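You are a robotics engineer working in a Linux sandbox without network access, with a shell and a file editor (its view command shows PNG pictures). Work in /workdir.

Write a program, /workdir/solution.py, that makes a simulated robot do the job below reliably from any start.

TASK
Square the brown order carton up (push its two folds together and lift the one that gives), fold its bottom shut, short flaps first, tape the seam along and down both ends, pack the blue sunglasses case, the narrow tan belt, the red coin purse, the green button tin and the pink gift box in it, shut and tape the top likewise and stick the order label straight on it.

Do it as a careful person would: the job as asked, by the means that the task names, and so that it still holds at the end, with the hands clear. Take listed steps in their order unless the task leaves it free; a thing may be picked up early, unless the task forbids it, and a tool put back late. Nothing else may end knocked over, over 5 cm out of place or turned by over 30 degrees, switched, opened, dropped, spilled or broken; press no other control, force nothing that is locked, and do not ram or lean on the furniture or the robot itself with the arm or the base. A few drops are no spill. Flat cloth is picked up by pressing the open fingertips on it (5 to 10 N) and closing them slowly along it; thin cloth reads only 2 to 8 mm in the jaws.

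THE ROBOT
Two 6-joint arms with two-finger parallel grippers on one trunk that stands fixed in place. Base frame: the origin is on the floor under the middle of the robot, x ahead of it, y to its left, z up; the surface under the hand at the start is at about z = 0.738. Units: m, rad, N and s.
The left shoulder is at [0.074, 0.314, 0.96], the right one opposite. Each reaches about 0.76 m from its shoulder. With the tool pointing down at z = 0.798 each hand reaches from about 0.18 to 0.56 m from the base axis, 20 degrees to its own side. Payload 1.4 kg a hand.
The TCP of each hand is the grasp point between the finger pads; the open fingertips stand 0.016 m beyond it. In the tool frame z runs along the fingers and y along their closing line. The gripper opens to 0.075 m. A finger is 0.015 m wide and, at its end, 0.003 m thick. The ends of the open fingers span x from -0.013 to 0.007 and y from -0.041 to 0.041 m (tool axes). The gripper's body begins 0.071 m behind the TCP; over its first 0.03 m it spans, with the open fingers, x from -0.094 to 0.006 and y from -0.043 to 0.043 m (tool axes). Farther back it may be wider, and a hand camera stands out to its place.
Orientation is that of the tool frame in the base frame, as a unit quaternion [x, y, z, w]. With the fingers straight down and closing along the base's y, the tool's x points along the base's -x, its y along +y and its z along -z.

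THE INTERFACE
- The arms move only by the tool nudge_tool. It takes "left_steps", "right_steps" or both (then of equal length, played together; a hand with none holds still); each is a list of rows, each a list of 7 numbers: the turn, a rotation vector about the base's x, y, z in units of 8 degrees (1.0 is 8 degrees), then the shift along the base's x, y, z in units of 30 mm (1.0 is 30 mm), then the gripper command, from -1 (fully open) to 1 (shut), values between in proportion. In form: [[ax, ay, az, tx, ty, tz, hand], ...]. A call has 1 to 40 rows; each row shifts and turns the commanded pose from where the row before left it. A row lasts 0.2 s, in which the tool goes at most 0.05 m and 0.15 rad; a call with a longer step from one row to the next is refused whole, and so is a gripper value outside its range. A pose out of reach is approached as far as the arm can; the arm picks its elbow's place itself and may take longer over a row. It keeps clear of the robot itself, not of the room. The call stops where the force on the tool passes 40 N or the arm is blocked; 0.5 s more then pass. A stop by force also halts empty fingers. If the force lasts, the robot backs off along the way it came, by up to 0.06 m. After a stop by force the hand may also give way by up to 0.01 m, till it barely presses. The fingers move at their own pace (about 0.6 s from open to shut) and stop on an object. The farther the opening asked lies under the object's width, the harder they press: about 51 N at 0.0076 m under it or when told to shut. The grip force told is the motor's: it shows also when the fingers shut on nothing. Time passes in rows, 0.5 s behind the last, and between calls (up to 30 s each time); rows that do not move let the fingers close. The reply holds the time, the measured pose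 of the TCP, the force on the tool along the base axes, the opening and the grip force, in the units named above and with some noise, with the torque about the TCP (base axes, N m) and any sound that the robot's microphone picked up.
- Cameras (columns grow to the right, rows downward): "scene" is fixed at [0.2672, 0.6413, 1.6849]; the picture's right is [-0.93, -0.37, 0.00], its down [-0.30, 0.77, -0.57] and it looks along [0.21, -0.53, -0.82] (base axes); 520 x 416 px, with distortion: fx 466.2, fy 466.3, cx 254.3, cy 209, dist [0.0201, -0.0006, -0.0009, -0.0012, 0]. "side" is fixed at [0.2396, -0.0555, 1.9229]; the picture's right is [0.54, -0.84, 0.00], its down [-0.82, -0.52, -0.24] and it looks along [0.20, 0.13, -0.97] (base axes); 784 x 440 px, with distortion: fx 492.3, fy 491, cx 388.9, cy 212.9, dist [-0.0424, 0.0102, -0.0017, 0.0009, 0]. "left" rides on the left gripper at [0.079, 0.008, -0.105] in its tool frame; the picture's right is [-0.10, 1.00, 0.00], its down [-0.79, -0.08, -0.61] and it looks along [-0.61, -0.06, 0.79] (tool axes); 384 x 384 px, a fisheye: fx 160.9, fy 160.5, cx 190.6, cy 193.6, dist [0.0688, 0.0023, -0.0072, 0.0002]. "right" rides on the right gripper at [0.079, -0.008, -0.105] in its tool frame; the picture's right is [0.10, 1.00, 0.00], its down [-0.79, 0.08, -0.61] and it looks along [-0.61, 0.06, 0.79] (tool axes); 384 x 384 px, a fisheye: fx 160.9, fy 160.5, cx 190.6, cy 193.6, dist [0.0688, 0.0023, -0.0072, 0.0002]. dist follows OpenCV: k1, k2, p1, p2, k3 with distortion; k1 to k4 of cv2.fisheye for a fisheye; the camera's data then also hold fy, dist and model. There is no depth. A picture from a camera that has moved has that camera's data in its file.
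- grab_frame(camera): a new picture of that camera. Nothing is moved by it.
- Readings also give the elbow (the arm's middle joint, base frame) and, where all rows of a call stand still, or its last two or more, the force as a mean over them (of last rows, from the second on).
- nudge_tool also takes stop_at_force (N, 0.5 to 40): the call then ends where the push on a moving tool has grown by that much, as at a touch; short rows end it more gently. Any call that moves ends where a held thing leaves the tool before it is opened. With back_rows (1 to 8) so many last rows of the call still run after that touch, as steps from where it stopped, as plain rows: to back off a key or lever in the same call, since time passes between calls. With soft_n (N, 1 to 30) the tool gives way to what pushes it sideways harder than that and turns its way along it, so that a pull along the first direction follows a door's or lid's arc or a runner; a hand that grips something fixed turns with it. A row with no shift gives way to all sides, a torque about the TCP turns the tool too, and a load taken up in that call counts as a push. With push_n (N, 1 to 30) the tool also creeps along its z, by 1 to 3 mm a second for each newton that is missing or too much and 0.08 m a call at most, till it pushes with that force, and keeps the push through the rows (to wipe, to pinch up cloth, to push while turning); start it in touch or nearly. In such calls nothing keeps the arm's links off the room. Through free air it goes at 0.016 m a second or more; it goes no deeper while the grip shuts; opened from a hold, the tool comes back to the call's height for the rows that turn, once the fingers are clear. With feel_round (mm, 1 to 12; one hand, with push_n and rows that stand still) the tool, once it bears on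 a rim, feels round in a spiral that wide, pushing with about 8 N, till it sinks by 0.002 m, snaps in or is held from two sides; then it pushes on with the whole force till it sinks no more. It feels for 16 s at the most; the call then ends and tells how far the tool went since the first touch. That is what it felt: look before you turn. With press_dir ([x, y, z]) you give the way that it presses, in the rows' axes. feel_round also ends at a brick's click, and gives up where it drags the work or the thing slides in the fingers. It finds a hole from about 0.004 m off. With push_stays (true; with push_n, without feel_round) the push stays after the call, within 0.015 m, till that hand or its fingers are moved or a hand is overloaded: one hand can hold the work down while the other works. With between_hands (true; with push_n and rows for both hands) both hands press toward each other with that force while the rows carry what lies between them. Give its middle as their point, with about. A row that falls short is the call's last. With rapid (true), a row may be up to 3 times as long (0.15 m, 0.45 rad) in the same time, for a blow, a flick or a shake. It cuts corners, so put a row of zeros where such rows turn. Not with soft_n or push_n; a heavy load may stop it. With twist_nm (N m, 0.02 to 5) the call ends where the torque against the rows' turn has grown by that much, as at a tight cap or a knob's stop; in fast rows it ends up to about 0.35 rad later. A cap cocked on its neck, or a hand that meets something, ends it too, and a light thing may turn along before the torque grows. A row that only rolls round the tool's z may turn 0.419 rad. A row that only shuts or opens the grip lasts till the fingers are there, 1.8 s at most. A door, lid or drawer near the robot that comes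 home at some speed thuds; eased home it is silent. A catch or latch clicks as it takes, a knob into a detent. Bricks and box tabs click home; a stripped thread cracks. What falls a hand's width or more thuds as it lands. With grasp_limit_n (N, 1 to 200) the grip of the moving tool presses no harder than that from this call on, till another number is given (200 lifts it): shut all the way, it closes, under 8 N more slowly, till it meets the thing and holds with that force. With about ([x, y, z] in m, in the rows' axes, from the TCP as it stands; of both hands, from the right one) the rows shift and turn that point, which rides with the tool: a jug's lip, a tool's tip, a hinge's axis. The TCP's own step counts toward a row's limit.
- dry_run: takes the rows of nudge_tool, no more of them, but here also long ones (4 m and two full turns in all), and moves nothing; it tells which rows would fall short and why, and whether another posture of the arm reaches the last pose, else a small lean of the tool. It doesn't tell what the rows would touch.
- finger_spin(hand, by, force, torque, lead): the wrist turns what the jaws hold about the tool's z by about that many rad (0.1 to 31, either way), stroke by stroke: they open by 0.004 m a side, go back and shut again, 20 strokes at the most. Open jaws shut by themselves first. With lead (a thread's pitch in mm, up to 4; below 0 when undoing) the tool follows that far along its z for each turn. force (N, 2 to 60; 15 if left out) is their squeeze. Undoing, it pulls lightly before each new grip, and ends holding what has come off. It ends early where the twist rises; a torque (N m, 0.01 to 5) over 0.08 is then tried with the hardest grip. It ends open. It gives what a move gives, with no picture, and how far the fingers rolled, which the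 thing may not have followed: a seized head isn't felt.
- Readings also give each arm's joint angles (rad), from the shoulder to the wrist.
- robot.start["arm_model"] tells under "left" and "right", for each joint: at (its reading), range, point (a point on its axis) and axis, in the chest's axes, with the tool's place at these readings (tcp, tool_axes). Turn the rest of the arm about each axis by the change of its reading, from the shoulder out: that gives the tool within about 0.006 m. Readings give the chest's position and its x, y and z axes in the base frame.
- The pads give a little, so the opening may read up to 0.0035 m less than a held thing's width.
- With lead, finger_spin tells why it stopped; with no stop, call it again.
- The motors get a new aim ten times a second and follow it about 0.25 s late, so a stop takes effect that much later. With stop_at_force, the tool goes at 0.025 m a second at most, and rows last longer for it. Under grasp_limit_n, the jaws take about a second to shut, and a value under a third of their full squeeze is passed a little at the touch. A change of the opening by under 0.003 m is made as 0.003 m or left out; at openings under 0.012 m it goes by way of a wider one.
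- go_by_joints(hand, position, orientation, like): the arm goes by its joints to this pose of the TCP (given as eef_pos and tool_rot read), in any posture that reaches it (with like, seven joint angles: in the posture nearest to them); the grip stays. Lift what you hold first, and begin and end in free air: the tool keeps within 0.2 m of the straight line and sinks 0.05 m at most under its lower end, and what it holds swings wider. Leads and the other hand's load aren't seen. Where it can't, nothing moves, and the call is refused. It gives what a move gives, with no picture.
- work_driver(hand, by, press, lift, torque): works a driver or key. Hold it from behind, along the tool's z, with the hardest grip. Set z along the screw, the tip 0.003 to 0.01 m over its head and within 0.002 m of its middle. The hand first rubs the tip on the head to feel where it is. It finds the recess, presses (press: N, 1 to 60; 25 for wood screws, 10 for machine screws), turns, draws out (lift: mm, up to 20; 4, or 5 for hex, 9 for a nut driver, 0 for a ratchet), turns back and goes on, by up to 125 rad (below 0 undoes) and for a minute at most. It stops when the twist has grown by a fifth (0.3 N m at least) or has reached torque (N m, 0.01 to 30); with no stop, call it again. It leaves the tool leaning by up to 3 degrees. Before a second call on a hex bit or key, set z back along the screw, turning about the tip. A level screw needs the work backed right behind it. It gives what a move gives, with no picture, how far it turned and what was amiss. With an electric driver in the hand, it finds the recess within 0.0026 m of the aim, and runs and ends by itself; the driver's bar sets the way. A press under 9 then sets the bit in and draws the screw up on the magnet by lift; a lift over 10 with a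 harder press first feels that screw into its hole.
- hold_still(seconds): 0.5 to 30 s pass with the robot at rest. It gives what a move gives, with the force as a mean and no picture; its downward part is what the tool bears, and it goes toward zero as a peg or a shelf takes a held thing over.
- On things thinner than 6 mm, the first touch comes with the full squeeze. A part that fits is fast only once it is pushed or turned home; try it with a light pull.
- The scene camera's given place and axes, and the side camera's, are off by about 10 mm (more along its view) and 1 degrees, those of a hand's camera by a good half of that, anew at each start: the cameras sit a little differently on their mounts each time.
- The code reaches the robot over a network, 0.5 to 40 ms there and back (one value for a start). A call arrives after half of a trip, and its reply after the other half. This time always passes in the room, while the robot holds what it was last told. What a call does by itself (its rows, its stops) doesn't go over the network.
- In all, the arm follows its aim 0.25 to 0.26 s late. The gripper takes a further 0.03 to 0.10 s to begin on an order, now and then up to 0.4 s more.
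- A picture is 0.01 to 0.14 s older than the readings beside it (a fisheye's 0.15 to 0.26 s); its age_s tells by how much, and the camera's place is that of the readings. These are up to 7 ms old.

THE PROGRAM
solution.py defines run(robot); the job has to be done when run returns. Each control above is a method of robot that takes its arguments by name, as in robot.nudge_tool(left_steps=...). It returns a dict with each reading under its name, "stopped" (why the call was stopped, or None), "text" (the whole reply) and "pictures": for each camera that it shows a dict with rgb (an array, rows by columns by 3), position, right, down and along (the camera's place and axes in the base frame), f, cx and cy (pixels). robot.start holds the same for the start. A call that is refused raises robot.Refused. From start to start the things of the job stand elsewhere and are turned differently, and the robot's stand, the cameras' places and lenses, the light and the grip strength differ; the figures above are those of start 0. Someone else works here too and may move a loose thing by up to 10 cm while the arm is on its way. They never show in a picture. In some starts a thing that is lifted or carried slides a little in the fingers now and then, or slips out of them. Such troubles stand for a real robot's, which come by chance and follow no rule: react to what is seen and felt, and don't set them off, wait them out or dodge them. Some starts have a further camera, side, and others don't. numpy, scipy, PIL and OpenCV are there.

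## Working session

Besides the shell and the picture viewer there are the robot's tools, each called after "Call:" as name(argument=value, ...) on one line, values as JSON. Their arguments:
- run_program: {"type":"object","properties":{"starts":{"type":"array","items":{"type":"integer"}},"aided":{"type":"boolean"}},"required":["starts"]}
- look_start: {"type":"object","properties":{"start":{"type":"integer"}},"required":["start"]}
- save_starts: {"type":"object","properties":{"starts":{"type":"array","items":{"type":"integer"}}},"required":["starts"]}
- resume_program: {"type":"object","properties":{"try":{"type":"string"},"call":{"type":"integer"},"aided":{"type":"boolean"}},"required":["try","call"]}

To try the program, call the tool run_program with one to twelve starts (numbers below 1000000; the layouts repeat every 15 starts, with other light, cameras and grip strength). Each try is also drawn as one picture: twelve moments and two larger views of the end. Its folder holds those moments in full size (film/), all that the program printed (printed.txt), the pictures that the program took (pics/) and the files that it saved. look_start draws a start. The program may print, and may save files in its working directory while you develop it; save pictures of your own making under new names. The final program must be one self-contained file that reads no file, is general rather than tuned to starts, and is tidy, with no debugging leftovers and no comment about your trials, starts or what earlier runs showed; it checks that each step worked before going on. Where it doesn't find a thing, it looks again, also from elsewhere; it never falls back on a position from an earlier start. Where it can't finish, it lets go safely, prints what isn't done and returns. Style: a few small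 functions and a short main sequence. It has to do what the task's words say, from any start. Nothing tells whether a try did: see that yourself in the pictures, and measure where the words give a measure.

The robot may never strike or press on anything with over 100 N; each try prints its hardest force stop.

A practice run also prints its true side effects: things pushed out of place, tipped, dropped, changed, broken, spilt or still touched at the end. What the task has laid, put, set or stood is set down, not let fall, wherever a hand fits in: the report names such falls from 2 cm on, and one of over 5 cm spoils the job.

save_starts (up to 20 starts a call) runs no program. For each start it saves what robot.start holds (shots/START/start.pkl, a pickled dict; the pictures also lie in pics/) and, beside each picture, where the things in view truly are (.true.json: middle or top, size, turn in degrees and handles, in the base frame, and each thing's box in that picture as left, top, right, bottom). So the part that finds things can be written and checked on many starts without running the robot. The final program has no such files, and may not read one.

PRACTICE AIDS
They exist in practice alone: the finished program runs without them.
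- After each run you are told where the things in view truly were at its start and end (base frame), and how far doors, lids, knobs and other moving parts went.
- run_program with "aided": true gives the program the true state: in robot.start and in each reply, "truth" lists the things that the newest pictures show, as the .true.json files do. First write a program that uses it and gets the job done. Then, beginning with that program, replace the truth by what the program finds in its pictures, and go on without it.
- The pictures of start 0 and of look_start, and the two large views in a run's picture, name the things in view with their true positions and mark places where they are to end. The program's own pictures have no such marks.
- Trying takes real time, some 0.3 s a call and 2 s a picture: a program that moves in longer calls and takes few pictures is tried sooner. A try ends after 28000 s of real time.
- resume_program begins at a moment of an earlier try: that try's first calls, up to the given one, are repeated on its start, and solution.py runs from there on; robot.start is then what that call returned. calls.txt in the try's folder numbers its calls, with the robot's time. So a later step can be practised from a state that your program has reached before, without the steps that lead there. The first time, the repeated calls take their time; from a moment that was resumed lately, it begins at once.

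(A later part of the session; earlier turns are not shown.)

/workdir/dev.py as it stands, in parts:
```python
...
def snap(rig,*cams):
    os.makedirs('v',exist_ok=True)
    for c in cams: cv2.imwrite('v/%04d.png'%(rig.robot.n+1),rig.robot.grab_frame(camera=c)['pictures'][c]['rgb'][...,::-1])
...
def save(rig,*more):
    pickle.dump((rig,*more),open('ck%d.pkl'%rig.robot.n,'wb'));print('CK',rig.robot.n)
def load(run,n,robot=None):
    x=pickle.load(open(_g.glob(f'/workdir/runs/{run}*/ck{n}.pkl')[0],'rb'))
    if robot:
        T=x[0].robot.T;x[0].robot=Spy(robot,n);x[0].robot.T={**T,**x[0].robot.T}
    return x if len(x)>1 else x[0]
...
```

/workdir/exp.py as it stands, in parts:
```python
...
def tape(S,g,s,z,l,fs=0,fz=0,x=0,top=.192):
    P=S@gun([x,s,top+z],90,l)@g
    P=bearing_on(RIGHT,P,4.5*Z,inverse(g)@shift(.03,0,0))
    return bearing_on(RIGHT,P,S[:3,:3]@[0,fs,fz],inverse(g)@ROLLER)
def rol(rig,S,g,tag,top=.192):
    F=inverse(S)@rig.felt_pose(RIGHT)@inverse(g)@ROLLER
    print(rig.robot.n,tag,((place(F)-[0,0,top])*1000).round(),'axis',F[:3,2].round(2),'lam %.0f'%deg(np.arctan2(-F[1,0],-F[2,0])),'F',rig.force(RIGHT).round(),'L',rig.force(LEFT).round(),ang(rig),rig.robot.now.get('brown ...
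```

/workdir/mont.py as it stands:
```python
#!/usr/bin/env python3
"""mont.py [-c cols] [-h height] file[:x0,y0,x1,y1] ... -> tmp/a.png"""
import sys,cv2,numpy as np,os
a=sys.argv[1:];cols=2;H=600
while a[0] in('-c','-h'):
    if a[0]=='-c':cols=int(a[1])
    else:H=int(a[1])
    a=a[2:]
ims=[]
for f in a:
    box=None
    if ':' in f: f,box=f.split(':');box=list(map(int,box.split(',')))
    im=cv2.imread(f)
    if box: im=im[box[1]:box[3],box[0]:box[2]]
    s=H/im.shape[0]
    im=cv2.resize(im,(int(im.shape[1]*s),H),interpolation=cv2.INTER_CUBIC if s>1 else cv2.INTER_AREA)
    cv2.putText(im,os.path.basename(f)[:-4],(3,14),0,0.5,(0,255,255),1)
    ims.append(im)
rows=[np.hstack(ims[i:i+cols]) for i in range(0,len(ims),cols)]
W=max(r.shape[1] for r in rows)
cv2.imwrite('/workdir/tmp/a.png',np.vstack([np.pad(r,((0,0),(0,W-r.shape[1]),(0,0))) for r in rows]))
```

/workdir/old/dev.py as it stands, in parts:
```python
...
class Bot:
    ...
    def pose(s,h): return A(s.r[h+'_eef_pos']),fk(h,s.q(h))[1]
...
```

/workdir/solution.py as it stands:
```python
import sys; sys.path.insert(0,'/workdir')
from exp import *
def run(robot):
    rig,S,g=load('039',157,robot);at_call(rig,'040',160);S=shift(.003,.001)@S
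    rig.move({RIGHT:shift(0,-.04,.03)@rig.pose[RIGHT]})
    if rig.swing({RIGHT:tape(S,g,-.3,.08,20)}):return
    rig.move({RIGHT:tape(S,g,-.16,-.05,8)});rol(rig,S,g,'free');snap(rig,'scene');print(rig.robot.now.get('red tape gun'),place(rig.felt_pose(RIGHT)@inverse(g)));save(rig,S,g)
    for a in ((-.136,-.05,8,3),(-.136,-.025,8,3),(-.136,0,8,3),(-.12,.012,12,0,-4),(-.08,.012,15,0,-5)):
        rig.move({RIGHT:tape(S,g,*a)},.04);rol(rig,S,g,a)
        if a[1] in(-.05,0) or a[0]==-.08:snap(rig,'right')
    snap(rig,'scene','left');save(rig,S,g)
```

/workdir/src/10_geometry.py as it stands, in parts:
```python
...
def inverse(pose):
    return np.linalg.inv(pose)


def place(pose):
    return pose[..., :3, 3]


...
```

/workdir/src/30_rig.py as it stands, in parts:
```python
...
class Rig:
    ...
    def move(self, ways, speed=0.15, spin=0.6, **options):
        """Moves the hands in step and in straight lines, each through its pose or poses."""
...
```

View /workdir/tmp/a.png

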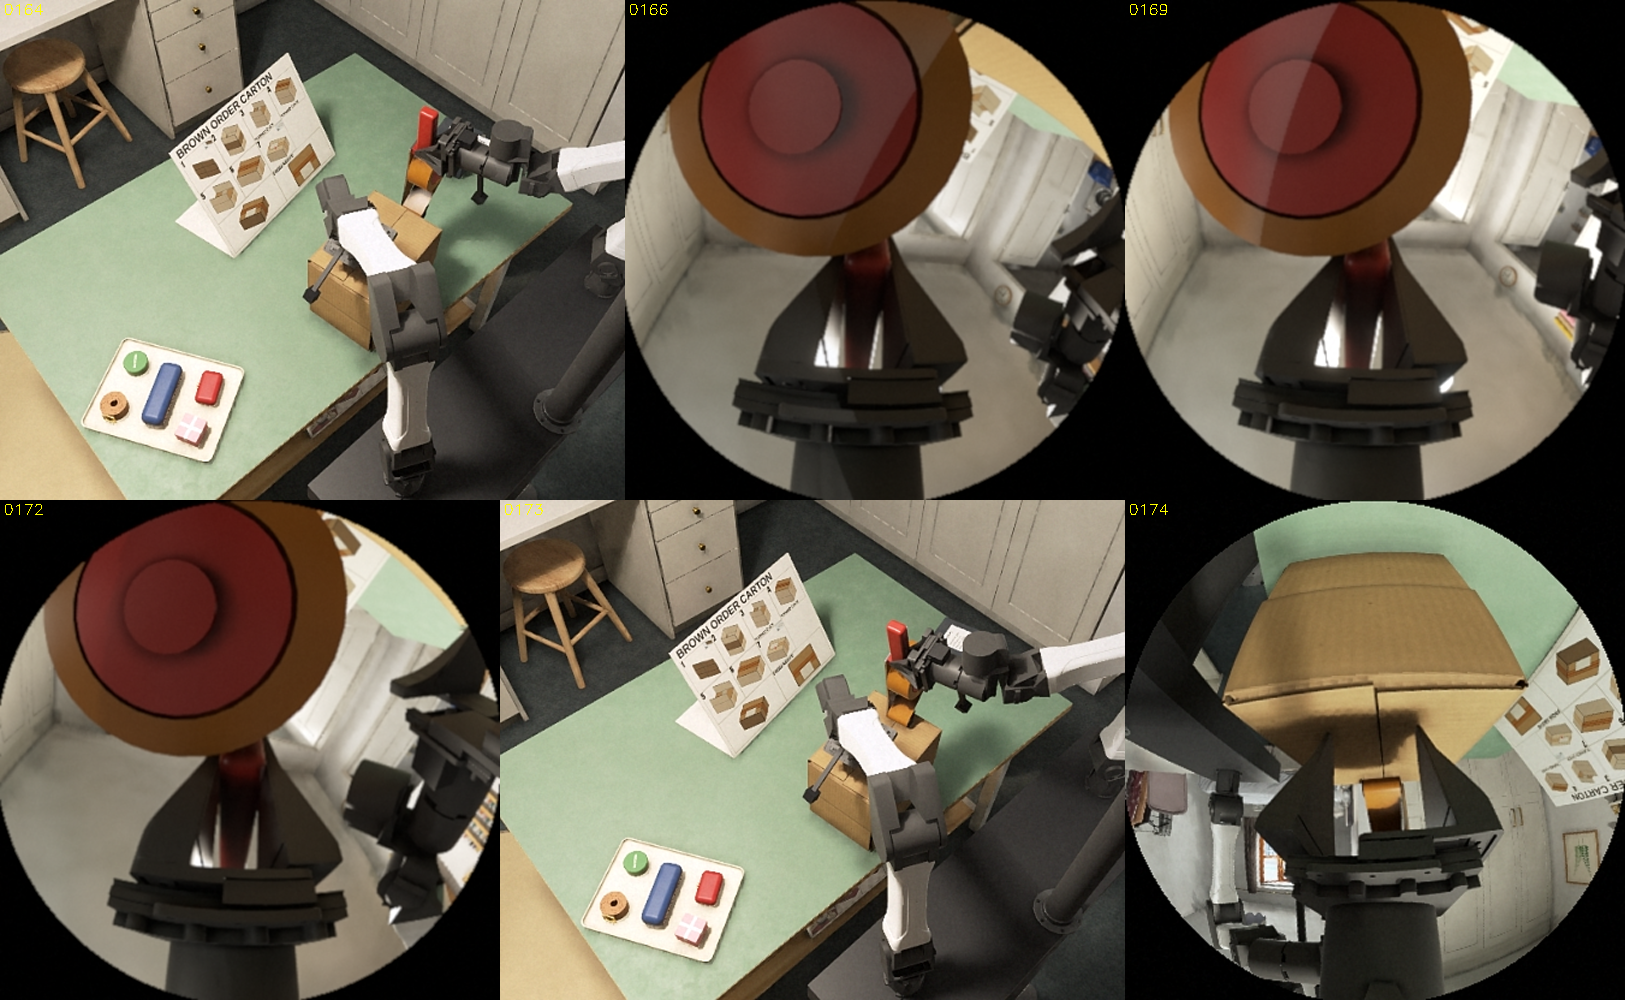

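```bash
cd /workdir && ls && wc -l src/*.py dev.py exp.py solution.py mont.py && cat src/10_geometry.py src/20_camera.py
```

```text
__pycache__
dev.py
exp.py
mont.py
old
pics
runs
shots
solution.py
src
start0
tmp
  168 src/10_geometry.py
  163 src/20_camera.py
  116 src/30_rig.py
   89 dev.py
   61 exp.py
   11 solution.py
   21 mont.py
  629 total
"""Sets up the order carton, packs it, tapes it and labels it, with two arms and their cameras.

Poses are 4 x 4 matrices in the base frame. Lengths are in metres; angles that are written out
are in degrees, joint angles in radians.
"""
import itertools

import cv2
import numpy as np
from scipy import ndimage, optimize, sparse
from scipy.spatial.transform import Rotation

LEFT, RIGHT = HANDS = ("left", "right")
SIDE = {LEFT: 1.0, RIGHT: -1.0}
X, Y, Z = np.eye(3)


class Trouble(Exception):
    """A step has not worked."""


# ---------------------------------------------------------------- poses

def dot(a, b):
    return (a * b).sum(-1)


def norm(v):
    return np.linalg.norm(v, axis=-1)


def unit(v):
    v = np.asarray(v, float)
    return v / (norm(v)[..., None] + 1e-12)


def frame(origin, axes=np.eye(3)):
    pose = np.zeros(np.broadcast_shapes(np.shape(origin)[:-1], np.shape(axes)[:-2]) + (4, 4))
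    pose[..., :3, :3], pose[..., :3, 3], pose[..., 3, 3] = axes, origin, 1
    return pose


def shift(x=0.0, y=0.0, z=0.0):
    return frame([x, y, z])


def twist(vector):
    """The pose that is shifted by the first three numbers and turned by the last three."""
    return frame(vector[..., :3], Rotation.from_rotvec(vector[..., 3:]).as_matrix())


def turn(axis, degrees):
    return frame(np.zeros(3), cv2.Rodrigues(unit(axis) * np.radians(degrees))[0])


def pointing(origin, along, across):
    """The pose whose z runs along `along` and whose y lies nearest to `across`."""
    z = unit(along)
    x = unit(np.cross(across, z))
    return frame(origin, np.stack([x, np.cross(z, x), z], -1))


def inverse(pose):
    return np.linalg.inv(pose)


def place(pose):
    return pose[..., :3, 3]


def heading(pose):
    return np.degrees(np.arctan2(pose[1, 0], pose[0, 0]))


def apply(pose, points):
    return np.asarray(points, float) @ pose[:3, :3].T + pose[:3, 3]


def difference(start, end):
    """The shift and the rotation vector, in base axes, that lead from one pose to another."""
    spin = Rotation.from_matrix(end[..., :3, :3] @ start[..., :3, :3].swapaxes(-1, -2))
    return np.concatenate([place(end) - place(start), spin.as_rotvec()], -1)


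def blend(start, end, count):
    """So many even steps from one pose to another."""
    steps = twist(difference(start, end) * np.arange(1, count + 1)[:, None] / count)
    return frame(place(start) + place(steps), steps[:, :3, :3] @ start[:3, :3])


# ---------------------------------------------------------------- the arm

LOW = np.array([-2.583, -1.536, 0.035, -1.536, 0.035, -2.059])
HIGH = np.array([3.019, 2.059, 3.054, 1.536, 3.107, 2.059])
UPPER_ARM, FOREARM, ELBOW_KINK, WRIST, HAND, CRANK = 0.264, 0.2522, 0.2402, 0.0739, 0.1663, 0.044
STIFFNESS = np.array([295.0, 270.0, 270.0, 15.5, 13.0, 10.5])
WIDE = 0.075
FINGERTIP = shift(-0.003, 0, 0.016)


def arm_base(hand):
    return np.array([0.06, 0.3 * SIDE[hand], 0.96])


def arm_plane(bearing):
    outward = np.stack([np.cos(bearing), np.sin(bearing), 0 * bearing], -1)
    return outward, np.cross(Z, outward)


def mix(angle, first, second):
    return np.cos(angle)[..., None] * first + np.sin(angle)[..., None] * second


def arm_links(hand, joints):
    """The places of shoulder, elbow and both wrist joints, and the tool's pose."""
    q, side = np.moveaxis(np.asarray(joints, float), -1, 0), SIDE[hand]
    outward, normal = arm_plane(-side * q[0])
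    pitch = q[1] + q[2] + q[3]
    shoulder = arm_base(hand) + 0.02 * outward
    elbow = shoulder + UPPER_ARM * mix(q[1], Z, outward)
    bend = elbow + FOREARM * mix(q[1] + q[2] - ELBOW_KINK, Z, outward)
    wrist = bend + WRIST * mix(pitch, Z, outward)
    z = mix(side * (q[4] - np.pi / 2), mix(pitch, Z, outward), normal)
    unrolled = mix(pitch, outward, -Z)
    x = mix(-side * q[5], unrolled, np.cross(z, unrolled))
    tool = frame(wrist + HAND * z + CRANK * x, np.stack([x, np.cross(z, x), z], -1))
    return shoulder, elbow, bend, wrist, tool


def tool_pose(hand, joints):
    return arm_links(hand, joints)[-1]


def solve_arm(hand, pose):
    """The joint angles for tool poses, and the room to the nearest limit (below 0: too far)."""
    side, x, z = SIDE[hand], pose[..., :3, 0], pose[..., :3, 2]
    wrist = place(pose) - HAND * z - CRANK * x - arm_base(hand)
    bearing = np.arctan2(wrist[..., 1], wrist[..., 0])
    outward, normal = arm_plane(bearing)
    pitch = (np.arctan2(dot(z, outward), z[..., 2]) + 0.5) % (2 * np.pi) - 0.5
    far = dot(wrist, outward) - 0.02 - WRIST * np.sin(pitch)
    high = wrist[..., 2] - WRIST * np.cos(pitch)
    stretch = (far ** 2 + high ** 2 - UPPER_ARM ** 2 - FOREARM ** 2) / (2 * UPPER_ARM * FOREARM)
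    bend = np.arccos(np.clip(stretch, -1, 1))
    lean = np.arctan2(far, high) - np.arctan2(FOREARM * np.sin(bend),
                                              UPPER_ARM + FOREARM * np.cos(bend))
    unrolled = mix(pitch, outward, -Z)
    roll = np.arctan2(dot(x, np.cross(z, unrolled)), dot(x, unrolled))
    swing = np.arcsin(np.clip(dot(z, normal), -1, 1))
    joints = np.stack([-side * bearing, lean, bend + ELBOW_KINK, pitch - lean - bend - ELBOW_KINK,
                       np.pi / 2 + side * swing, -side * roll], -1)
    room = np.minimum(joints - LOW, HIGH - joints).min(-1)
    return joints, np.minimum(room, 2 * (0.98 - stretch))


def joint_rates(hand, joints, point=FINGERTIP):
    """How a frame that rides on the tool shifts and turns with each joint."""
    return difference(tool_pose(hand, joints) @ point,
                      tool_pose(hand, joints + 1e-5 * np.eye(6)) @ point) / 1e-5


def bearing_on(hand, pose, force, point=FINGERTIP):
    """The pose to ask for, so that the soft arm stands at `pose` and pushes with `force`."""
    joints = solve_arm(hand, pose)[0]
    give = joint_rates(hand, joints, point)[:, :3] @ force / STIFFNESS
    return tool_pose(hand, joints + give) @ inverse(tool_pose(hand, joints)) @ pose


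# ---------------------------------------------------------------- the hand cameras

TIP_CORNERS = np.array([[0.007, -0.0387, 0.014], [0.007, 0.0387, 0.014]])
JOINT_PLAY = np.radians([0.3, 0.3, 0.3, 0.35, 0.4, 0.5])
HAND_OUTLINE = np.array([[0.014, 0.008, 0.02], [0.005, 0.04, -0.05], [-0.03, 0.05, -0.075],
                         [-0.015, 0.01, -0.1], [-0.015, 0.0, -0.2]])


class View:
    """A picture of a hand's fisheye camera, with the best known pose of that camera."""

    def __init__(self, hand, picture, joints, gap):
        self.hand, self.joints, self.gap, self.rgb = hand, joints, gap, picture["rgb"]
        self.focal = np.array([picture["f"], picture["fy"]])
        self.centre = np.array([picture["cx"], picture["cy"]])
        self.angles = np.linspace(0, 1.6, 400)
        self.radii = self.angles * np.polyval([*picture["dist"][::-1], 1], self.angles ** 2)
        self.pose = pointing(picture["position"], picture["along"], picture["down"])
        self.mount = inverse(tool_pose(hand, joints)) @ self.pose

    @property
    def tool(self):
        return self.pose @ inverse(self.mount)

    def pixels(self, points):
        local = apply(inverse(self.pose), points)
        angle = np.arctan2(norm(local[..., :2]), local[..., 2])
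        radius = np.interp(angle, self.angles, self.radii)
        return unit(local[..., :2]) * radius[..., None] * self.focal + self.centre

    def bearings(self, pixels):
        """The unit rays through pixels, in the camera's axes."""
        flat = (pixels - self.centre) / self.focal
        angle = np.interp(norm(flat), self.radii, self.angles)[..., None]
        return np.concatenate([unit(flat) * np.sin(angle), np.cos(angle)], -1)

    def clear_mask(self):
        """The pixels that show the room, not the hand or the rim of the lens."""
        mask = np.zeros(self.rgb.shape[:2], np.uint8)
        half = len(mask) // 2
        cv2.circle(mask, (half, half), half - 7, 1, -1)
        edge = HAND_OUTLINE + np.outer([self.gap, self.gap, WIDE, WIDE, WIDE], Y) / 2
        outline = self.pixels(apply(self.tool, np.vstack([edge, edge[::-1] * [1, -1, 1]])))
        return cv2.fillPoly(mask, [outline.round().astype(np.int32)], 0)

    def find_features(self):
        grey = cv2.cvtColor(self.rgb, cv2.COLOR_RGB2GRAY)
        finder = cv2.SIFT_create(1200, contrastThreshold=0.015)
        spots, looks = finder.detectAndCompute(grey, self.clear_mask())
        if len(spots) < 2:
            self.rays, self.looks = np.tile(Z, (2, 1)), np.zeros((2, 128), np.float32)
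            return
        self.rays = self.bearings(np.array([spot.pt for spot in spots]) - 0.25)
        self.looks = np.sqrt(looks / looks.sum(1, keepdims=True))


def match_features(views, pairs):
    """For every feature that a pair of views shares: both view numbers and both rays."""
    found = []
    for i, j in pairs:
        if norm(place(views[i].pose) - place(views[j].pose)) < 0.04:
            continue
        alike = views[i].looks @ views[j].looks.T
        best = alike.argmax(1)
        second, first = np.partition(alike, -2, axis=1)[:, -2:].T
        good = (1 - first < 0.6 * (1 - second)) & (alike.argmax(0)[best] == np.arange(len(best)))
        found.append((np.full(good.sum(), i), np.full(good.sum(), j),
                      views[i].rays[good], views[j].rays[best[good]]))
    return [np.concatenate(column) for column in zip(*found)]


def ray_misses(poses, matches):
    """By what angle each matched pair of rays fails to meet, and its slopes over both poses."""
    i, j, ray_i, ray_j = matches
    a, b = dot(poses[i, :3, :3], ray_i[:, None]), dot(poses[j, :3, :3], ray_j[:, None])
    base = place(poses)[j] - place(poses)[i]
    off_a, off_b = (base - ray * dot(ray, base)[:, None] for ray in (a, b))
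    scale = np.hypot(norm(off_a), norm(off_b))[:, None]
    miss = dot(base, np.cross(a, b) / scale)
    moved = np.cross(a, b) - miss[:, None] * (off_a + off_b) / scale
    slopes = np.hstack([-moved, np.cross(a, np.cross(b, base)),
                        moved, np.cross(b, np.cross(base, a))]) / scale
    columns = np.hstack([6 * k[:, None] + np.arange(6) for k in (i, j)])
    return miss, sparse.csr_matrix((slopes.ravel(), columns.ravel(), 12 * np.arange(len(i) + 1)),
                                   shape=(len(i), 6 * len(poses)))


def adjust(poses_of, spread, matches, coarsest):
    """The likeliest values (of the given spread) whose camera poses make matched rays meet."""
    values, nudges = np.zeros(len(spread)), 1e-5 * np.eye(len(spread))
    for tolerance in [*np.geomspace(coarsest, 0.002, 10), *[0.002] * 6]:
        poses = poses_of(values)
        miss, slopes = ray_misses(poses, matches)
        weight = 1 / (1 + (miss / tolerance) ** 2) / (2 * tolerance)
        slopes = sparse.diags(weight) @ slopes
        chain = np.array([difference(poses, poses_of(values + d)).ravel() for d in nudges]) / 1e-5
        values -= np.linalg.solve(chain @ (slopes.T @ slopes) @ chain.T + np.diag(spread ** -2),
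                                  chain @ (slopes.T @ (miss * weight)) + values / spread ** 2)
    return values, int((abs(miss) < 0.004).sum())


def find_mount(views):
    """Where the camera sits on the hand, from the open fingertips that all its pictures share."""
    view, zoom = views[0], 4
    grey = np.percentile([cv2.cvtColor(v.rgb, cv2.COLOR_RGB2GRAY) for v in views], 60, axis=0)
    grey = cv2.resize(grey, None, fx=zoom, fy=zoom, interpolation=cv2.INTER_CUBIC)
    tips = []
    for u, v in (view.pixels(apply(view.tool, TIP_CORNERS)) * zoom).astype(int) - 110:
        patch = grey[v:v + 260, u:u + 220]
        dark = patch < (np.percentile(patch, 2) + np.percentile(patch, 60)) / 2
        blobs, _ = ndimage.label(dark)
        rows, columns = np.nonzero(blobs == blobs[-1, patch[-1].argmin()])
        tips.append([u + columns[rows < rows.min() + 6].mean(), v + rows.min() - 0.5])
    rays = view.bearings((np.array(tips) + 0.5) / zoom - 0.5) @ view.mount[:3, :3].T
    rays /= np.hypot(rays[:, 0], rays[:, 2])[:, None]
    seen = rays * np.ptp(TIP_CORNERS[:, 1]) / np.ptp(rays[:, 1])
    return frame((TIP_CORNERS - seen).mean(0), view.mount[:3, :3])


def calibrate(views):
    """Puts the views in their true poses; returns each arm's joint offsets and camera mount."""
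    own = {hand: [v for v in views if v.hand == hand] for hand in HANDS}
    views = own[LEFT] + own[RIGHT]
    seat = {hand: find_mount(own[hand]) for hand in HANDS}
    pivot = frame(TIP_CORNERS.mean(0))

    def unpack(values):
        for hand, rows in zip(HANDS, values.reshape(2, -1, 6)):
            mount = pivot @ twist(rows[1]) @ inverse(pivot) @ seat[hand]
            joints = np.array([v.joints for v in own[hand]]) + rows[0] + rows[2:]
            yield rows[0], mount, tool_pose(hand, joints) @ mount

    spread = np.tile(np.r_[[0.03] * 6, [0.0005] * 3, [0.008] * 3,
                           np.tile(JOINT_PLAY, len(own[LEFT]))], 2)
    matches = match_features(views, itertools.combinations(range(len(views)), 2))
    values, support = adjust(lambda v: np.vstack([poses for _, _, poses in unpack(v)]),
                             spread, matches, 0.06)
    if support < 500:
        raise Trouble("the cameras see too little to find their true places")
    offsets, mounts = {}, {}
    for hand, (offsets[hand], mounts[hand], poses) in zip(HANDS, unpack(values)):
        for view, view.pose in zip(own[hand], poses):
            view.mount = mounts[hand]
    return offsets, mounts


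def locate(view, offsets, references):
    """Puts a view in its true pose, by the features that it shares with known views."""
    known = np.array([v.pose for v in references])

    def poses_of(play):
        joints = view.joints + offsets + play
        return np.vstack([known, [tool_pose(view.hand, joints) @ view.mount]])

    view.pose = poses_of(0)[-1]
    count = len(references)
    matches = match_features([*references, view], [(count, j) for j in range(count)])
    play, view.support = adjust(poses_of, 2 * JOINT_PLAY, matches, 0.02)
    play *= view.support > 40
    view.pose = poses_of(play)[-1]
    return play
```

```bash
cd /workdir && cat src/30_rig.py dev.py
```

```text
# ---------------------------------------------------------------- moving the robot

class Rig:
    """Both arms, moved by true tool poses rather than by what the motors read."""

    def __init__(self, robot):
        self.robot, self.reading = robot, robot.start
        self.sent = {hand: self.motor_pose(hand) for hand in HANDS}
        self.pose = dict(self.sent)
        self.opening = dict.fromkeys(HANDS, WIDE)
        self.offsets = {hand: np.zeros(6) for hand in HANDS}
        self.slack = {hand: np.zeros(6) for hand in HANDS}
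        self.mounts, self.references = {}, []

    def joints(self, hand):
        return np.delete(self.reading[hand + "_joint angles"], 2)

    def motor_pose(self, hand):
        return frame(self.reading[hand + "_eef_pos"], tool_pose(hand, self.joints(hand))[:3, :3])

    def felt_pose(self, hand):
        joints = solve_arm(hand, self.motor_pose(hand))[0]
        return tool_pose(hand, joints + self.offsets[hand] + self.slack[hand])

    def force(self, hand):
        return np.array(self.reading[hand + "_wrist_force"])

    def gap(self, hand):
        return self.reading[hand + "_finger_gap"]

    def rows(self, hand, poses):
        joints = solve_arm(hand, poses)[0] - self.offsets[hand] - self.slack[hand]
        sent = tool_pose(hand, np.clip(joints, LOW + 0.01, HIGH - 0.01))
        steps = difference(np.vstack([[self.sent[hand]], sent[:-1]]), sent)
        grip = np.full(len(sent), 1 - 2 * self.opening[hand] / WIDE)
        rows = np.column_stack([np.degrees(steps[:, 3:]) / 8, steps[:, :3] / 0.03, grip])
        return rows.tolist(), sent[-1]

    def play(self, paths, **options):
        """Goes through one pose a row. Returns why the robot stopped early, if it did."""
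        for first in range(0, max(map(len, paths.values())), 40):
            part = {hand: np.array(path[first:first + 40]) for hand, path in paths.items()}
            rows = {hand: self.rows(hand, part[hand]) for hand in part}
            steps = {hand + "_steps": rows[hand][0] for hand in part}
            self.reading = self.robot.nudge_tool(**steps, **options)
            for hand in part:
                self.sent[hand], self.pose[hand] = rows[hand][1], part[hand][-1]
                if "now the measured" in self.reading["text"]:
                    self.sent[hand], self.pose[hand] = self.motor_pose(hand), self.felt_pose(hand)
            if self.reading["stopped"]:
                return self.reading["stopped"]
        return None

    def move(self, ways, speed=0.15, spin=0.6, **options):
        """Moves the hands in step and in straight lines, each through its pose or poses."""
        ways = {hand: np.vstack([[self.pose[hand]], np.reshape(way, (-1, 4, 4))])
                for hand, way in ways.items()}
        legs = np.array([difference(way[:-1], way[1:]) for way in ways.values()])
        seconds = np.maximum(norm(legs[..., :3]) / speed, norm(legs[..., 3:]) / spin).max(0)
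        counts = np.maximum(1, np.ceil(seconds / 0.2 - 0.05)).astype(int)
        return self.play({hand: np.vstack([blend(*leg) for leg in zip(way, way[1:], counts)])
                          for hand, way in ways.items()}, **options)

    def swing(self, goals):
        """Moves the hands through free air, all joints turning evenly."""
        ends = {hand: solve_arm(hand, np.array([self.pose[hand], goal]))[0]
                for hand, goal in goals.items()}
        for hand in goals:
            self.slack[hand] = np.zeros(6)
        for count in itertools.count(3):
            paths = {hand: tool_pose(hand, np.linspace(*ends[hand], count)) for hand in ends}
            steps = np.array([difference(path[:-1], path[1:]) for path in paths.values()])
            if norm(steps[..., :3]).max() < 0.033 and norm(steps[..., 3:]).max() < 0.115:
                return self.play({hand: path[1:] for hand, path in paths.items()})

    def grip(self, openings, **options):
        self.opening.update(openings)
        self.play({hand: [self.pose[hand]] * 2 for hand in openings}, **options)

    def look(self, hand):
        """Takes a picture; once the cameras are calibrated, its pose is the true one."""
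        picture = self.robot.grab_frame(camera=hand)["pictures"][hand]
        view = View(hand, picture, self.joints(hand), self.gap(hand))
        view.find_features()
        if self.references:
            view.mount = self.mounts[hand]
            locate(view, self.offsets[hand], self.references)
        return view

    def true_up(self, hand):
        """Looks where a hand in free air truly is, so that its next moves allow for it."""
        view = self.look(hand)
        true, sent = solve_arm(hand, np.array([view.tool, self.sent[hand]]))[0]
        self.slack[hand] = true - sent - self.offsets[hand]
        return view


SURVEY = [((0.28, 0.52, 0.98), (0.7, 0.1, -1), 0), ((0.43, 0.50, 0.93), (0.9, 0.3, -1), 70),
          ((0.42, 0.38, 0.91), (0.5, -1.0, -1), 20), ((0.30, 0.30, 1.05), (1.0, -1.2, -0.8), -70),
          ((0.44, 0.28, 0.92), (1.0, 0.0, -1), -80), ((0.40, 0.17, 0.90), (0.4, -0.5, -1), -20),
          ((0.42, 0.15, 1.02), (1.0, -0.5, -0.6), 40), ((0.36, 0.25, 0.98), (0.9, 0.5, -1), 20)]


def survey(rig):
    """Looks over the table from many postures and calibrates arms and cameras on the pictures."""
    views = []
    for spot, along, roll in SURVEY:
        mirror = {hand: np.array([1, SIDE[hand], 1]) for hand in HANDS}
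        rig.swing({hand: pointing(spot * mirror[hand], along * mirror[hand], Y)
                   @ turn(Z, roll * SIDE[hand]) for hand in HANDS})
        views += [rig.look(hand) for hand in HANDS]
    rig.offsets, rig.mounts = calibrate(views)
    rig.references = views
    rig.pose = {hand: rig.felt_pose(hand) for hand in HANDS}


"""dev helpers: loads src/*.py into this namespace, wraps the robot to log truth and to checkpoint."""
import glob as _g, pickle, os, time, sys, copy
for _f in sorted(_g.glob('/workdir/src/[0-9]*.py')): exec(compile(open(_f).read(),_f,'exec'))
np.set_printoptions(precision=3,suppress=True,linewidth=200)
A=np.array;rad=np.radians;deg=np.degrees
class Spy:
    """stands in for robot: counts calls, keeps truth, prints unusual reply lines"""
    def __init__(s,robot,n=0):
        s.r=robot;s.start=robot.start;s.Refused=robot.Refused;s.n=n;s.T={};s.now={};s.took(robot.start,False)
    def took(s,r,show=True):
        if 'truth' in r:
            s.now={t['name'].replace('brown order carton ',''):t for t in r['truth']};s.T.update(s.now)
        extra=[l for l in r['text'].split('\n') if not l.startswith(('time','left_','right_','chest','stops so','taken')) and 'joints allow' not in l]
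        if extra and show:print('  #',s.n,extra)
    def __getattr__(s,k):
        if k.startswith('__') or k=='r': raise AttributeError(k)
        def f(**kw):
            s.n+=1;r=getattr(s.r,k)(**kw);s.took(r);return r
        return f
    def __getstate__(s): return dict(n=s.n,T=s.T)
VIEWS=[]
_look=Rig.look
def _look2(s,hand):
    v=_look(s,hand);v.truth=dict(s.robot.now);v.n=s.robot.n;v.sent=s.sent[hand];v.meant=s.pose[hand]
    os.makedirs('v',exist_ok=True);pickle.dump(v,open('v/%04d.pkl'%v.n,'wb'));cv2.imwrite('v/%04d.png'%v.n,v.rgb[...,::-1]);return v
Rig.look=_look2
def snap(rig,*cams):
    os.makedirs('v',exist_ok=True)
    for c in cams: cv2.imwrite('v/%04d.png'%(rig.robot.n+1),rig.robot.grab_frame(camera=c)['pictures'][c]['rgb'][...,::-1])
def ang(rig): return ' '.join(''.join(w[0] for w in k.split())+'=%d'%t['now'] for k,t in sorted(rig.robot.now.items()) if 'now' in t and abs(t['now'])>0.9 and k!='back wall')
def st(rig,tag,hands=HANDS):
    c=rig.robot.now.get('brown order carton',{})
    print(rig.robot.n,tag,*[f"{h[0].upper()} e{((place(rig.motor_pose(h))-place(rig.sent[h]))*1000).round().astype(int)} F{rig.force(h).round().astype(int)}" for h in hands],'|',ang(rig),c.get('centre',''),c.get('yaw',''),c.get('tilt',''),flush=True)
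def save(rig,*more):
    pickle.dump((rig,*more),open('ck%d.pkl'%rig.robot.n,'wb'));print('CK',rig.robot.n)
def load(run,n,robot=None):
    x=pickle.load(open(_g.glob(f'/workdir/runs/{run}*/ck{n}.pkl')[0],'rb'))
    if robot:
        T=x[0].robot.T;x[0].robot=Spy(robot,n);x[0].robot.T={**T,**x[0].robot.T}
    return x if len(x)>1 else x[0]
def view(run,n): return pickle.load(open(_g.glob(f'/workdir/runs/{run}*/v/{n:04d}.pkl')[0],'rb'))
def tip(T): return T@inverse(FINGERTIP)
def dmm(a,b): d=difference(a,b);return '%s %s'%((d[:3]*1000).round(1),deg(d[3:]).round(2))
_play=Rig.play
def _play2(s,paths,**o):
    for h,P in paths.items():
        q,m=solve_arm(h,A(P))
        if m.min()<0.02: print('!! reach',h,m.argmin(),len(P),m.min().round(2),q[m.argmin()])
    r=_play(s,paths,**o)
    with open('log.pkl','ab') as f: pickle.dump(dict(n=s.robot.n,opening=dict(s.opening),slack=dict(s.slack),sent=dict(s.sent),pose=dict(s.pose),felt={h:s.felt_pose(h) for h in HANDS},truth=s.robot.now,r={k:v for k,v in s.reading.items() if k not in('pictures','truth','text')}),f)
    return r
def log(run):
    out=[]
    with open(_g.glob(f'/workdir/runs/{run}*/log.pkl')[0],'rb') as f:
        while True:
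            try: out.append(pickle.load(f))
            except EOFError: return out
Rig.play=_play2
def ortho(v,F,xr,yr,res=0.0005,grid=0.02):
    """picture of the plane z=0 of frame F; x to the right, y up"""
    x,y=np.meshgrid(np.arange(*xr,res),np.arange(yr[1],yr[0],-res))
    p=v.pixels(apply(F,np.stack([x,y,0*x],-1))).astype(np.float32)
    im=cv2.remap(v.rgb,p[...,0],p[...,1],cv2.INTER_CUBIC)
    if grid:
        for gx in np.arange(-1,1,grid):
            for gy in np.arange(-1,1,grid):
                cv2.circle(im,(int(round((gx-xr[0])/res)),int(round((yr[1]-gy)/res))),1 if min(abs(gx),abs(gy))>1e-6 else 2,(0,0,255),-1)
    return im
def show(ims,cols=2):
    rows=[np.hstack(ims[i:i+cols]) for i in range(0,len(ims),cols)];W=max(r.shape[1] for r in rows)
    cv2.imwrite('/workdir/tmp/a.png',np.vstack([np.pad(r,((0,0),(0,W-r.shape[1]),(0,0))) for r in rows])[...,::-1])
ROLLER=shift(0.1415,-0.05,0)
def hold(beta,gx=-0.045,gz=0): return shift(gx,-0.017,gz)@turn(Y,-beta)@pointing([0,0,0],-Z,Y)
def gun(p,psi,lam): return frame(p)@turn(Z,psi)@turn(Y,lam)@frame([0,0,0],A([[0,0,-1.],[-1,0,0],[0,1,0]]).T)@inverse(ROLLER)
def ft(rig,tag,h=RIGHT):
    d=difference(rig.sent[h],rig.motor_pose(h))
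    print(rig.robot.n,tag,'e',(d[:3]*1000).round().astype(int),deg(d[3:]).round().astype(int),'F',rig.force(h).round().astype(int),'T',A(rig.reading[h+'_wrist_torque']).round(1),'gap %.1f'%(1000*rig.gap(h)),flush=True)
def at_call(rig,run,n):
    l=[l for l in log(run) if l['n']<=n][-1];rig.sent,rig.pose=l['sent'],l['pose'];rig.reading=rig.robot.start if 'left_eef_pos' in rig.robot.start else l['r'];rig.robot.n=n
    if 'opening' in l: rig.opening=l['opening'];rig.slack=l['slack']
def box(rig):
    """true carton frame: origin in the middle, x along the seam (toward the left wall), z from bottom to top"""
    T=rig.robot.now
    if 'left wall' not in T or 'right wall' not in T: snap(rig,'scene');T=rig.robot.now
    if 'left wall' in T and 'right wall' in T:
        l,r=A(T['left wall']['centre']),A(T['right wall']['centre']);z=-unit(T['left wall']['axis']);x=unit(l-r);o=(l+r)/2
    else:
        w=T['left wall'];z=-unit(w['axis']);c=A(w['centre']);u=unit(A(w['pivot'])-c);x=-turn(-z,w['now'])[:3,:3].T@u;o=c-.122*x;print('guess',x)
    return pointing(o,z,np.cross(z,x))
```

```bash
cd /workdir && cat exp.py solution.py mont.py
```

```text
from dev import *
def flat(rig):
    t=rig.robot.T['back wall'];z=rig.robot.T['brown order carton']['foot_top_z'][0]
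    return frame(t['pivot'][:2]+[rig.__dict__.setdefault('table',z)])@turn(Z,deg(np.arctan2(-t['axis'][1],-t['axis'][0])))@shift(0,.41,0)
def P(C,h,a,z,t,fa=0,fz=0): return bearing_on(h,tip(C@shift(0,-a,z)@turn(X,-t*SIDE[h])@turn(Y,-8)@pointing([0,0,0],-Z,Y)),C[:3,:3]@[0,-fa,fz])
def slide(rig,goal):
    C=flat(rig);both=lambda C,z,f:{LEFT:P(C,LEFT,.04,z,0,0,f),RIGHT:P(C,RIGHT,.366,z,0,0,f)}
    rig.opening={h:0 for h in HANDS}
    rig.swing(both(C,.12,0));rig.move(both(C,.03,0));rig.move(both(C,.01,-7),.05)
    rig.move(both(goal,.01,-7),.08);rig.move({RIGHT:both(goal,.08,0)[RIGHT]});rig.move(both(goal,.08,0));snap(rig,'scene');st(rig,'slid')
def square(rig):
    C=flat(rig)
    rig.move({LEFT:[P(C,LEFT,-.016,z,35) for z in(.04,.002)],RIGHT:[P(C,RIGHT,.424,z,-5) for z in(.04,.002)]})
    rig.move({LEFT:P(C,LEFT,0,.001,35,2),RIGHT:P(C,RIGHT,.41,.001,-5,-2)},.04)
    H=lambda f,z:{LEFT:P(C,LEFT,-.002,0,35,f,-3-f/8),RIGHT:P(C,RIGHT,.411,z,-5,-f,0)}
    rig.move(H(5,.001),.04)
    for f in (6,12,15,18,21,24):
        rig.move(H(f,.03),.06)
        if rig.robot.T['left wall']['now']>6:break
    st(rig,f)
    def at(th,f,s,ll,lr,zl,deep=.008):
        p=A([.24+.17*np.cos(rad(th)),.004+.17*np.sin(rad(th))]);u=unit(p)*f
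        return {LEFT:P(C,LEFT,s-.002,zl,ll,u[0],0),RIGHT:P(C,RIGHT,s+p[0]+.004,p[1]-deep,lr,*-u)}
    for a in ((20,7,0,35,-5,.001),(35,6,0,35,-8,.001),(50,5,0,35,-10,.001),(65,5,0,35,-10,.003),(78,4,.03,40,-10,.008),(90,4,.065,45,-8,.012),(105,3,.11,55,-3,.014),(120,3,.15,60,-3,.014),(130,3,.175,60,-3,.014)):
        rig.move(at(*a),.06)
        if a[0] in(50,90,130):st(rig,a[0])
    rig.robot.hold_still(seconds=25)
    rig.move({RIGHT:shift(0,-.06,.072)@rig.pose[RIGHT]},.012);snap(rig,'scene');st(rig,'off',[RIGHT])
def sq(K,d,f,up=.015,phase=25,tilt=22):
    tilt=min(tilt,deg(np.arcsin(.24/max(.3,-(K@turn(Y,phase))[2,0]))))
    return {h:bearing_on(h,K@shift(0,(.124+d)*s,up)@turn(Y,phase)@turn(Z,tilt*s)@pointing([0,0,0],-s*Y,-Z*s)@shift(-.007,0,-.016),-s*f*K[:3,1]) for h,s in SIDE.items()}
def stand(rig):
    rig.move({LEFT:shift(0,.04,.02)@rig.pose[LEFT],RIGHT:shift(0,-.08,.0)@rig.pose[RIGHT]})
    B=box(rig);K=frame(place(B))@turn(Z,heading(B)-90)
    rig.opening={h:.06 for h in HANDS}
    rig.swing(sq(K,.04,0,.06));rig.move(sq(K,.02,0));rig.move(sq(K,-.001,6),.04);st(rig,'sq')
    rig.move(sq(shift(z=.02)@K,-.001,6),.06)
    for a in (0,15,30,45,60,75,90):
        K=shift(.43,0.02,rig.table+.018+.089*np.cos(rad(a))+.136*np.sin(rad(a)))@turn(Y,a)
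        rig.move(sq(K,-.001,6),.1)
        if rig.force(LEFT)[1]<3:st(rig,a);return
    K=shift(z=-.015)@K;rig.move(sq(K,-.001,6),.04);st(rig,'down')
    rig.move(sq(K,.03,0),.04);snap(rig,'scene');st(rig,'off');save(rig)
def standing(rig):
    B=box(rig);return frame([*place(B)[:2],rig.table])@turn(Z,heading(B)-90)
def short(S,h,phi,r=.06,off=0,lean=32,fwd=15):
    s=SIDE[h];c,n=np.cos(rad(phi)),np.sin(rad(phi));t=.007+off
    return tip(S@shift(0,s*(.12-r*n+t*c),.183+r*c+t*n)@turn(Y,-fwd)@turn(X,-lean*s)@pointing([0,0,0],-Z,Y))
def long(S,h,phi,r=.065,off=0,y=.015):
    s=SIDE[h];c,n=np.cos(rad(phi)),np.sin(rad(phi));t=.004+off+.003+.007*abs(c)
    R=turn(Z,phi*.2)@turn(X,-66+phi*.12) if h==LEFT else turn(Z,-45+phi*.3)@turn(X,55)
    return tip(S@shift(s*(.085-r*n+t*c),s*y,.188+r*c+t*n)@R@pointing([0,0,0],-Z,Y))
def press(S,y,z,f,lean=35,x=0,yaw=0,fy=0):
    return bearing_on(LEFT,tip(S@shift(x,y,z)@turn(Z,yaw)@turn(X,-lean)@pointing([0,0,0],-Z,X)),S[:3,:3]@[0,fy,-f])
def tape(S,g,s,z,l,fs=0,fz=0,x=0,top=.192):
    P=S@gun([x,s,top+z],90,l)@g
    P=bearing_on(RIGHT,P,4.5*Z,inverse(g)@shift(.03,0,0))
    return bearing_on(RIGHT,P,S[:3,:3]@[0,fs,fz],inverse(g)@ROLLER)
def rol(rig,S,g,tag,top=.192):
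    F=inverse(S)@rig.felt_pose(RIGHT)@inverse(g)@ROLLER
    print(rig.robot.n,tag,((place(F)-[0,0,top])*1000).round(),'axis',F[:3,2].round(2),'lam %.0f'%deg(np.arctan2(-F[1,0],-F[2,0])),'F',rig.force(RIGHT).round(),'L',rig.force(LEFT).round(),ang(rig),rig.robot.now.get('brown order carton',{}).get('centre'))
import sys; sys.path.insert(0,'/workdir')
from exp import *
def run(robot):
    rig,S,g=load('039',157,robot);at_call(rig,'040',160);S=shift(.003,.001)@S
    rig.move({RIGHT:shift(0,-.04,.03)@rig.pose[RIGHT]})
    if rig.swing({RIGHT:tape(S,g,-.3,.08,20)}):return
    rig.move({RIGHT:tape(S,g,-.16,-.05,8)});rol(rig,S,g,'free');snap(rig,'scene');print(rig.robot.now.get('red tape gun'),place(rig.felt_pose(RIGHT)@inverse(g)));save(rig,S,g)
    for a in ((-.136,-.05,8,3),(-.136,-.025,8,3),(-.136,0,8,3),(-.12,.012,12,0,-4),(-.08,.012,15,0,-5)):
        rig.move({RIGHT:tape(S,g,*a)},.04);rol(rig,S,g,a)
        if a[1] in(-.05,0) or a[0]==-.08:snap(rig,'right')
    snap(rig,'scene','left');save(rig,S,g)
#!/usr/bin/env python3
"""mont.py [-c cols] [-h height] file[:x0,y0,x1,y1] ... -> tmp/a.png"""
import sys,cv2,numpy as np,os
a=sys.argv[1:];cols=2;H=600
while a[0] in('-c','-h'):
    if a[0]=='-c':cols=int(a[1])
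    else:H=int(a[1])
    a=a[2:]
ims=[]
for f in a:
    box=None
    if ':' in f: f,box=f.split(':');box=list(map(int,box.split(',')))
    im=cv2.imread(f)
    if box: im=im[box[1]:box[3],box[0]:box[2]]
    s=H/im.shape[0]
    im=cv2.resize(im,(int(im.shape[1]*s),H),interpolation=cv2.INTER_CUBIC if s>1 else cv2.INTER_AREA)
    cv2.putText(im,os.path.basename(f)[:-4],(3,14),0,0.5,(0,255,255),1)
    ims.append(im)
rows=[np.hstack(ims[i:i+cols]) for i in range(0,len(ims),cols)]
W=max(r.shape[1] for r in rows)
cv2.imwrite('/workdir/tmp/a.png',np.vstack([np.pad(r,((0,0),(0,W-r.shape[1]),(0,0))) for r in rows]))
```

```bash
cd /workdir && cat > solution.py <<'E'
import sys; sys.path.insert(0,'/workdir')
from exp import *
def run(robot):
    rig,S,g=load('041',174,robot)
    print(place(inverse(S)@rig.pose[LEFT]))
    snap(rig,'side')
    rig.move({RIGHT:tape(S,g,-.04,.012,15,0,-5),LEFT:press(S,.09,.194,8,45)},.04);rol(rig,S,g,'a')
    rig.move({RIGHT:tape(S,g,0,.012,18,0,-5),LEFT:press(S,.11,.194,8,55)},.04);rol(rig,S,g,'b')
    snap(rig,'scene','side','right','left');save(rig,S,g)
E
```

```text
(no output)
```

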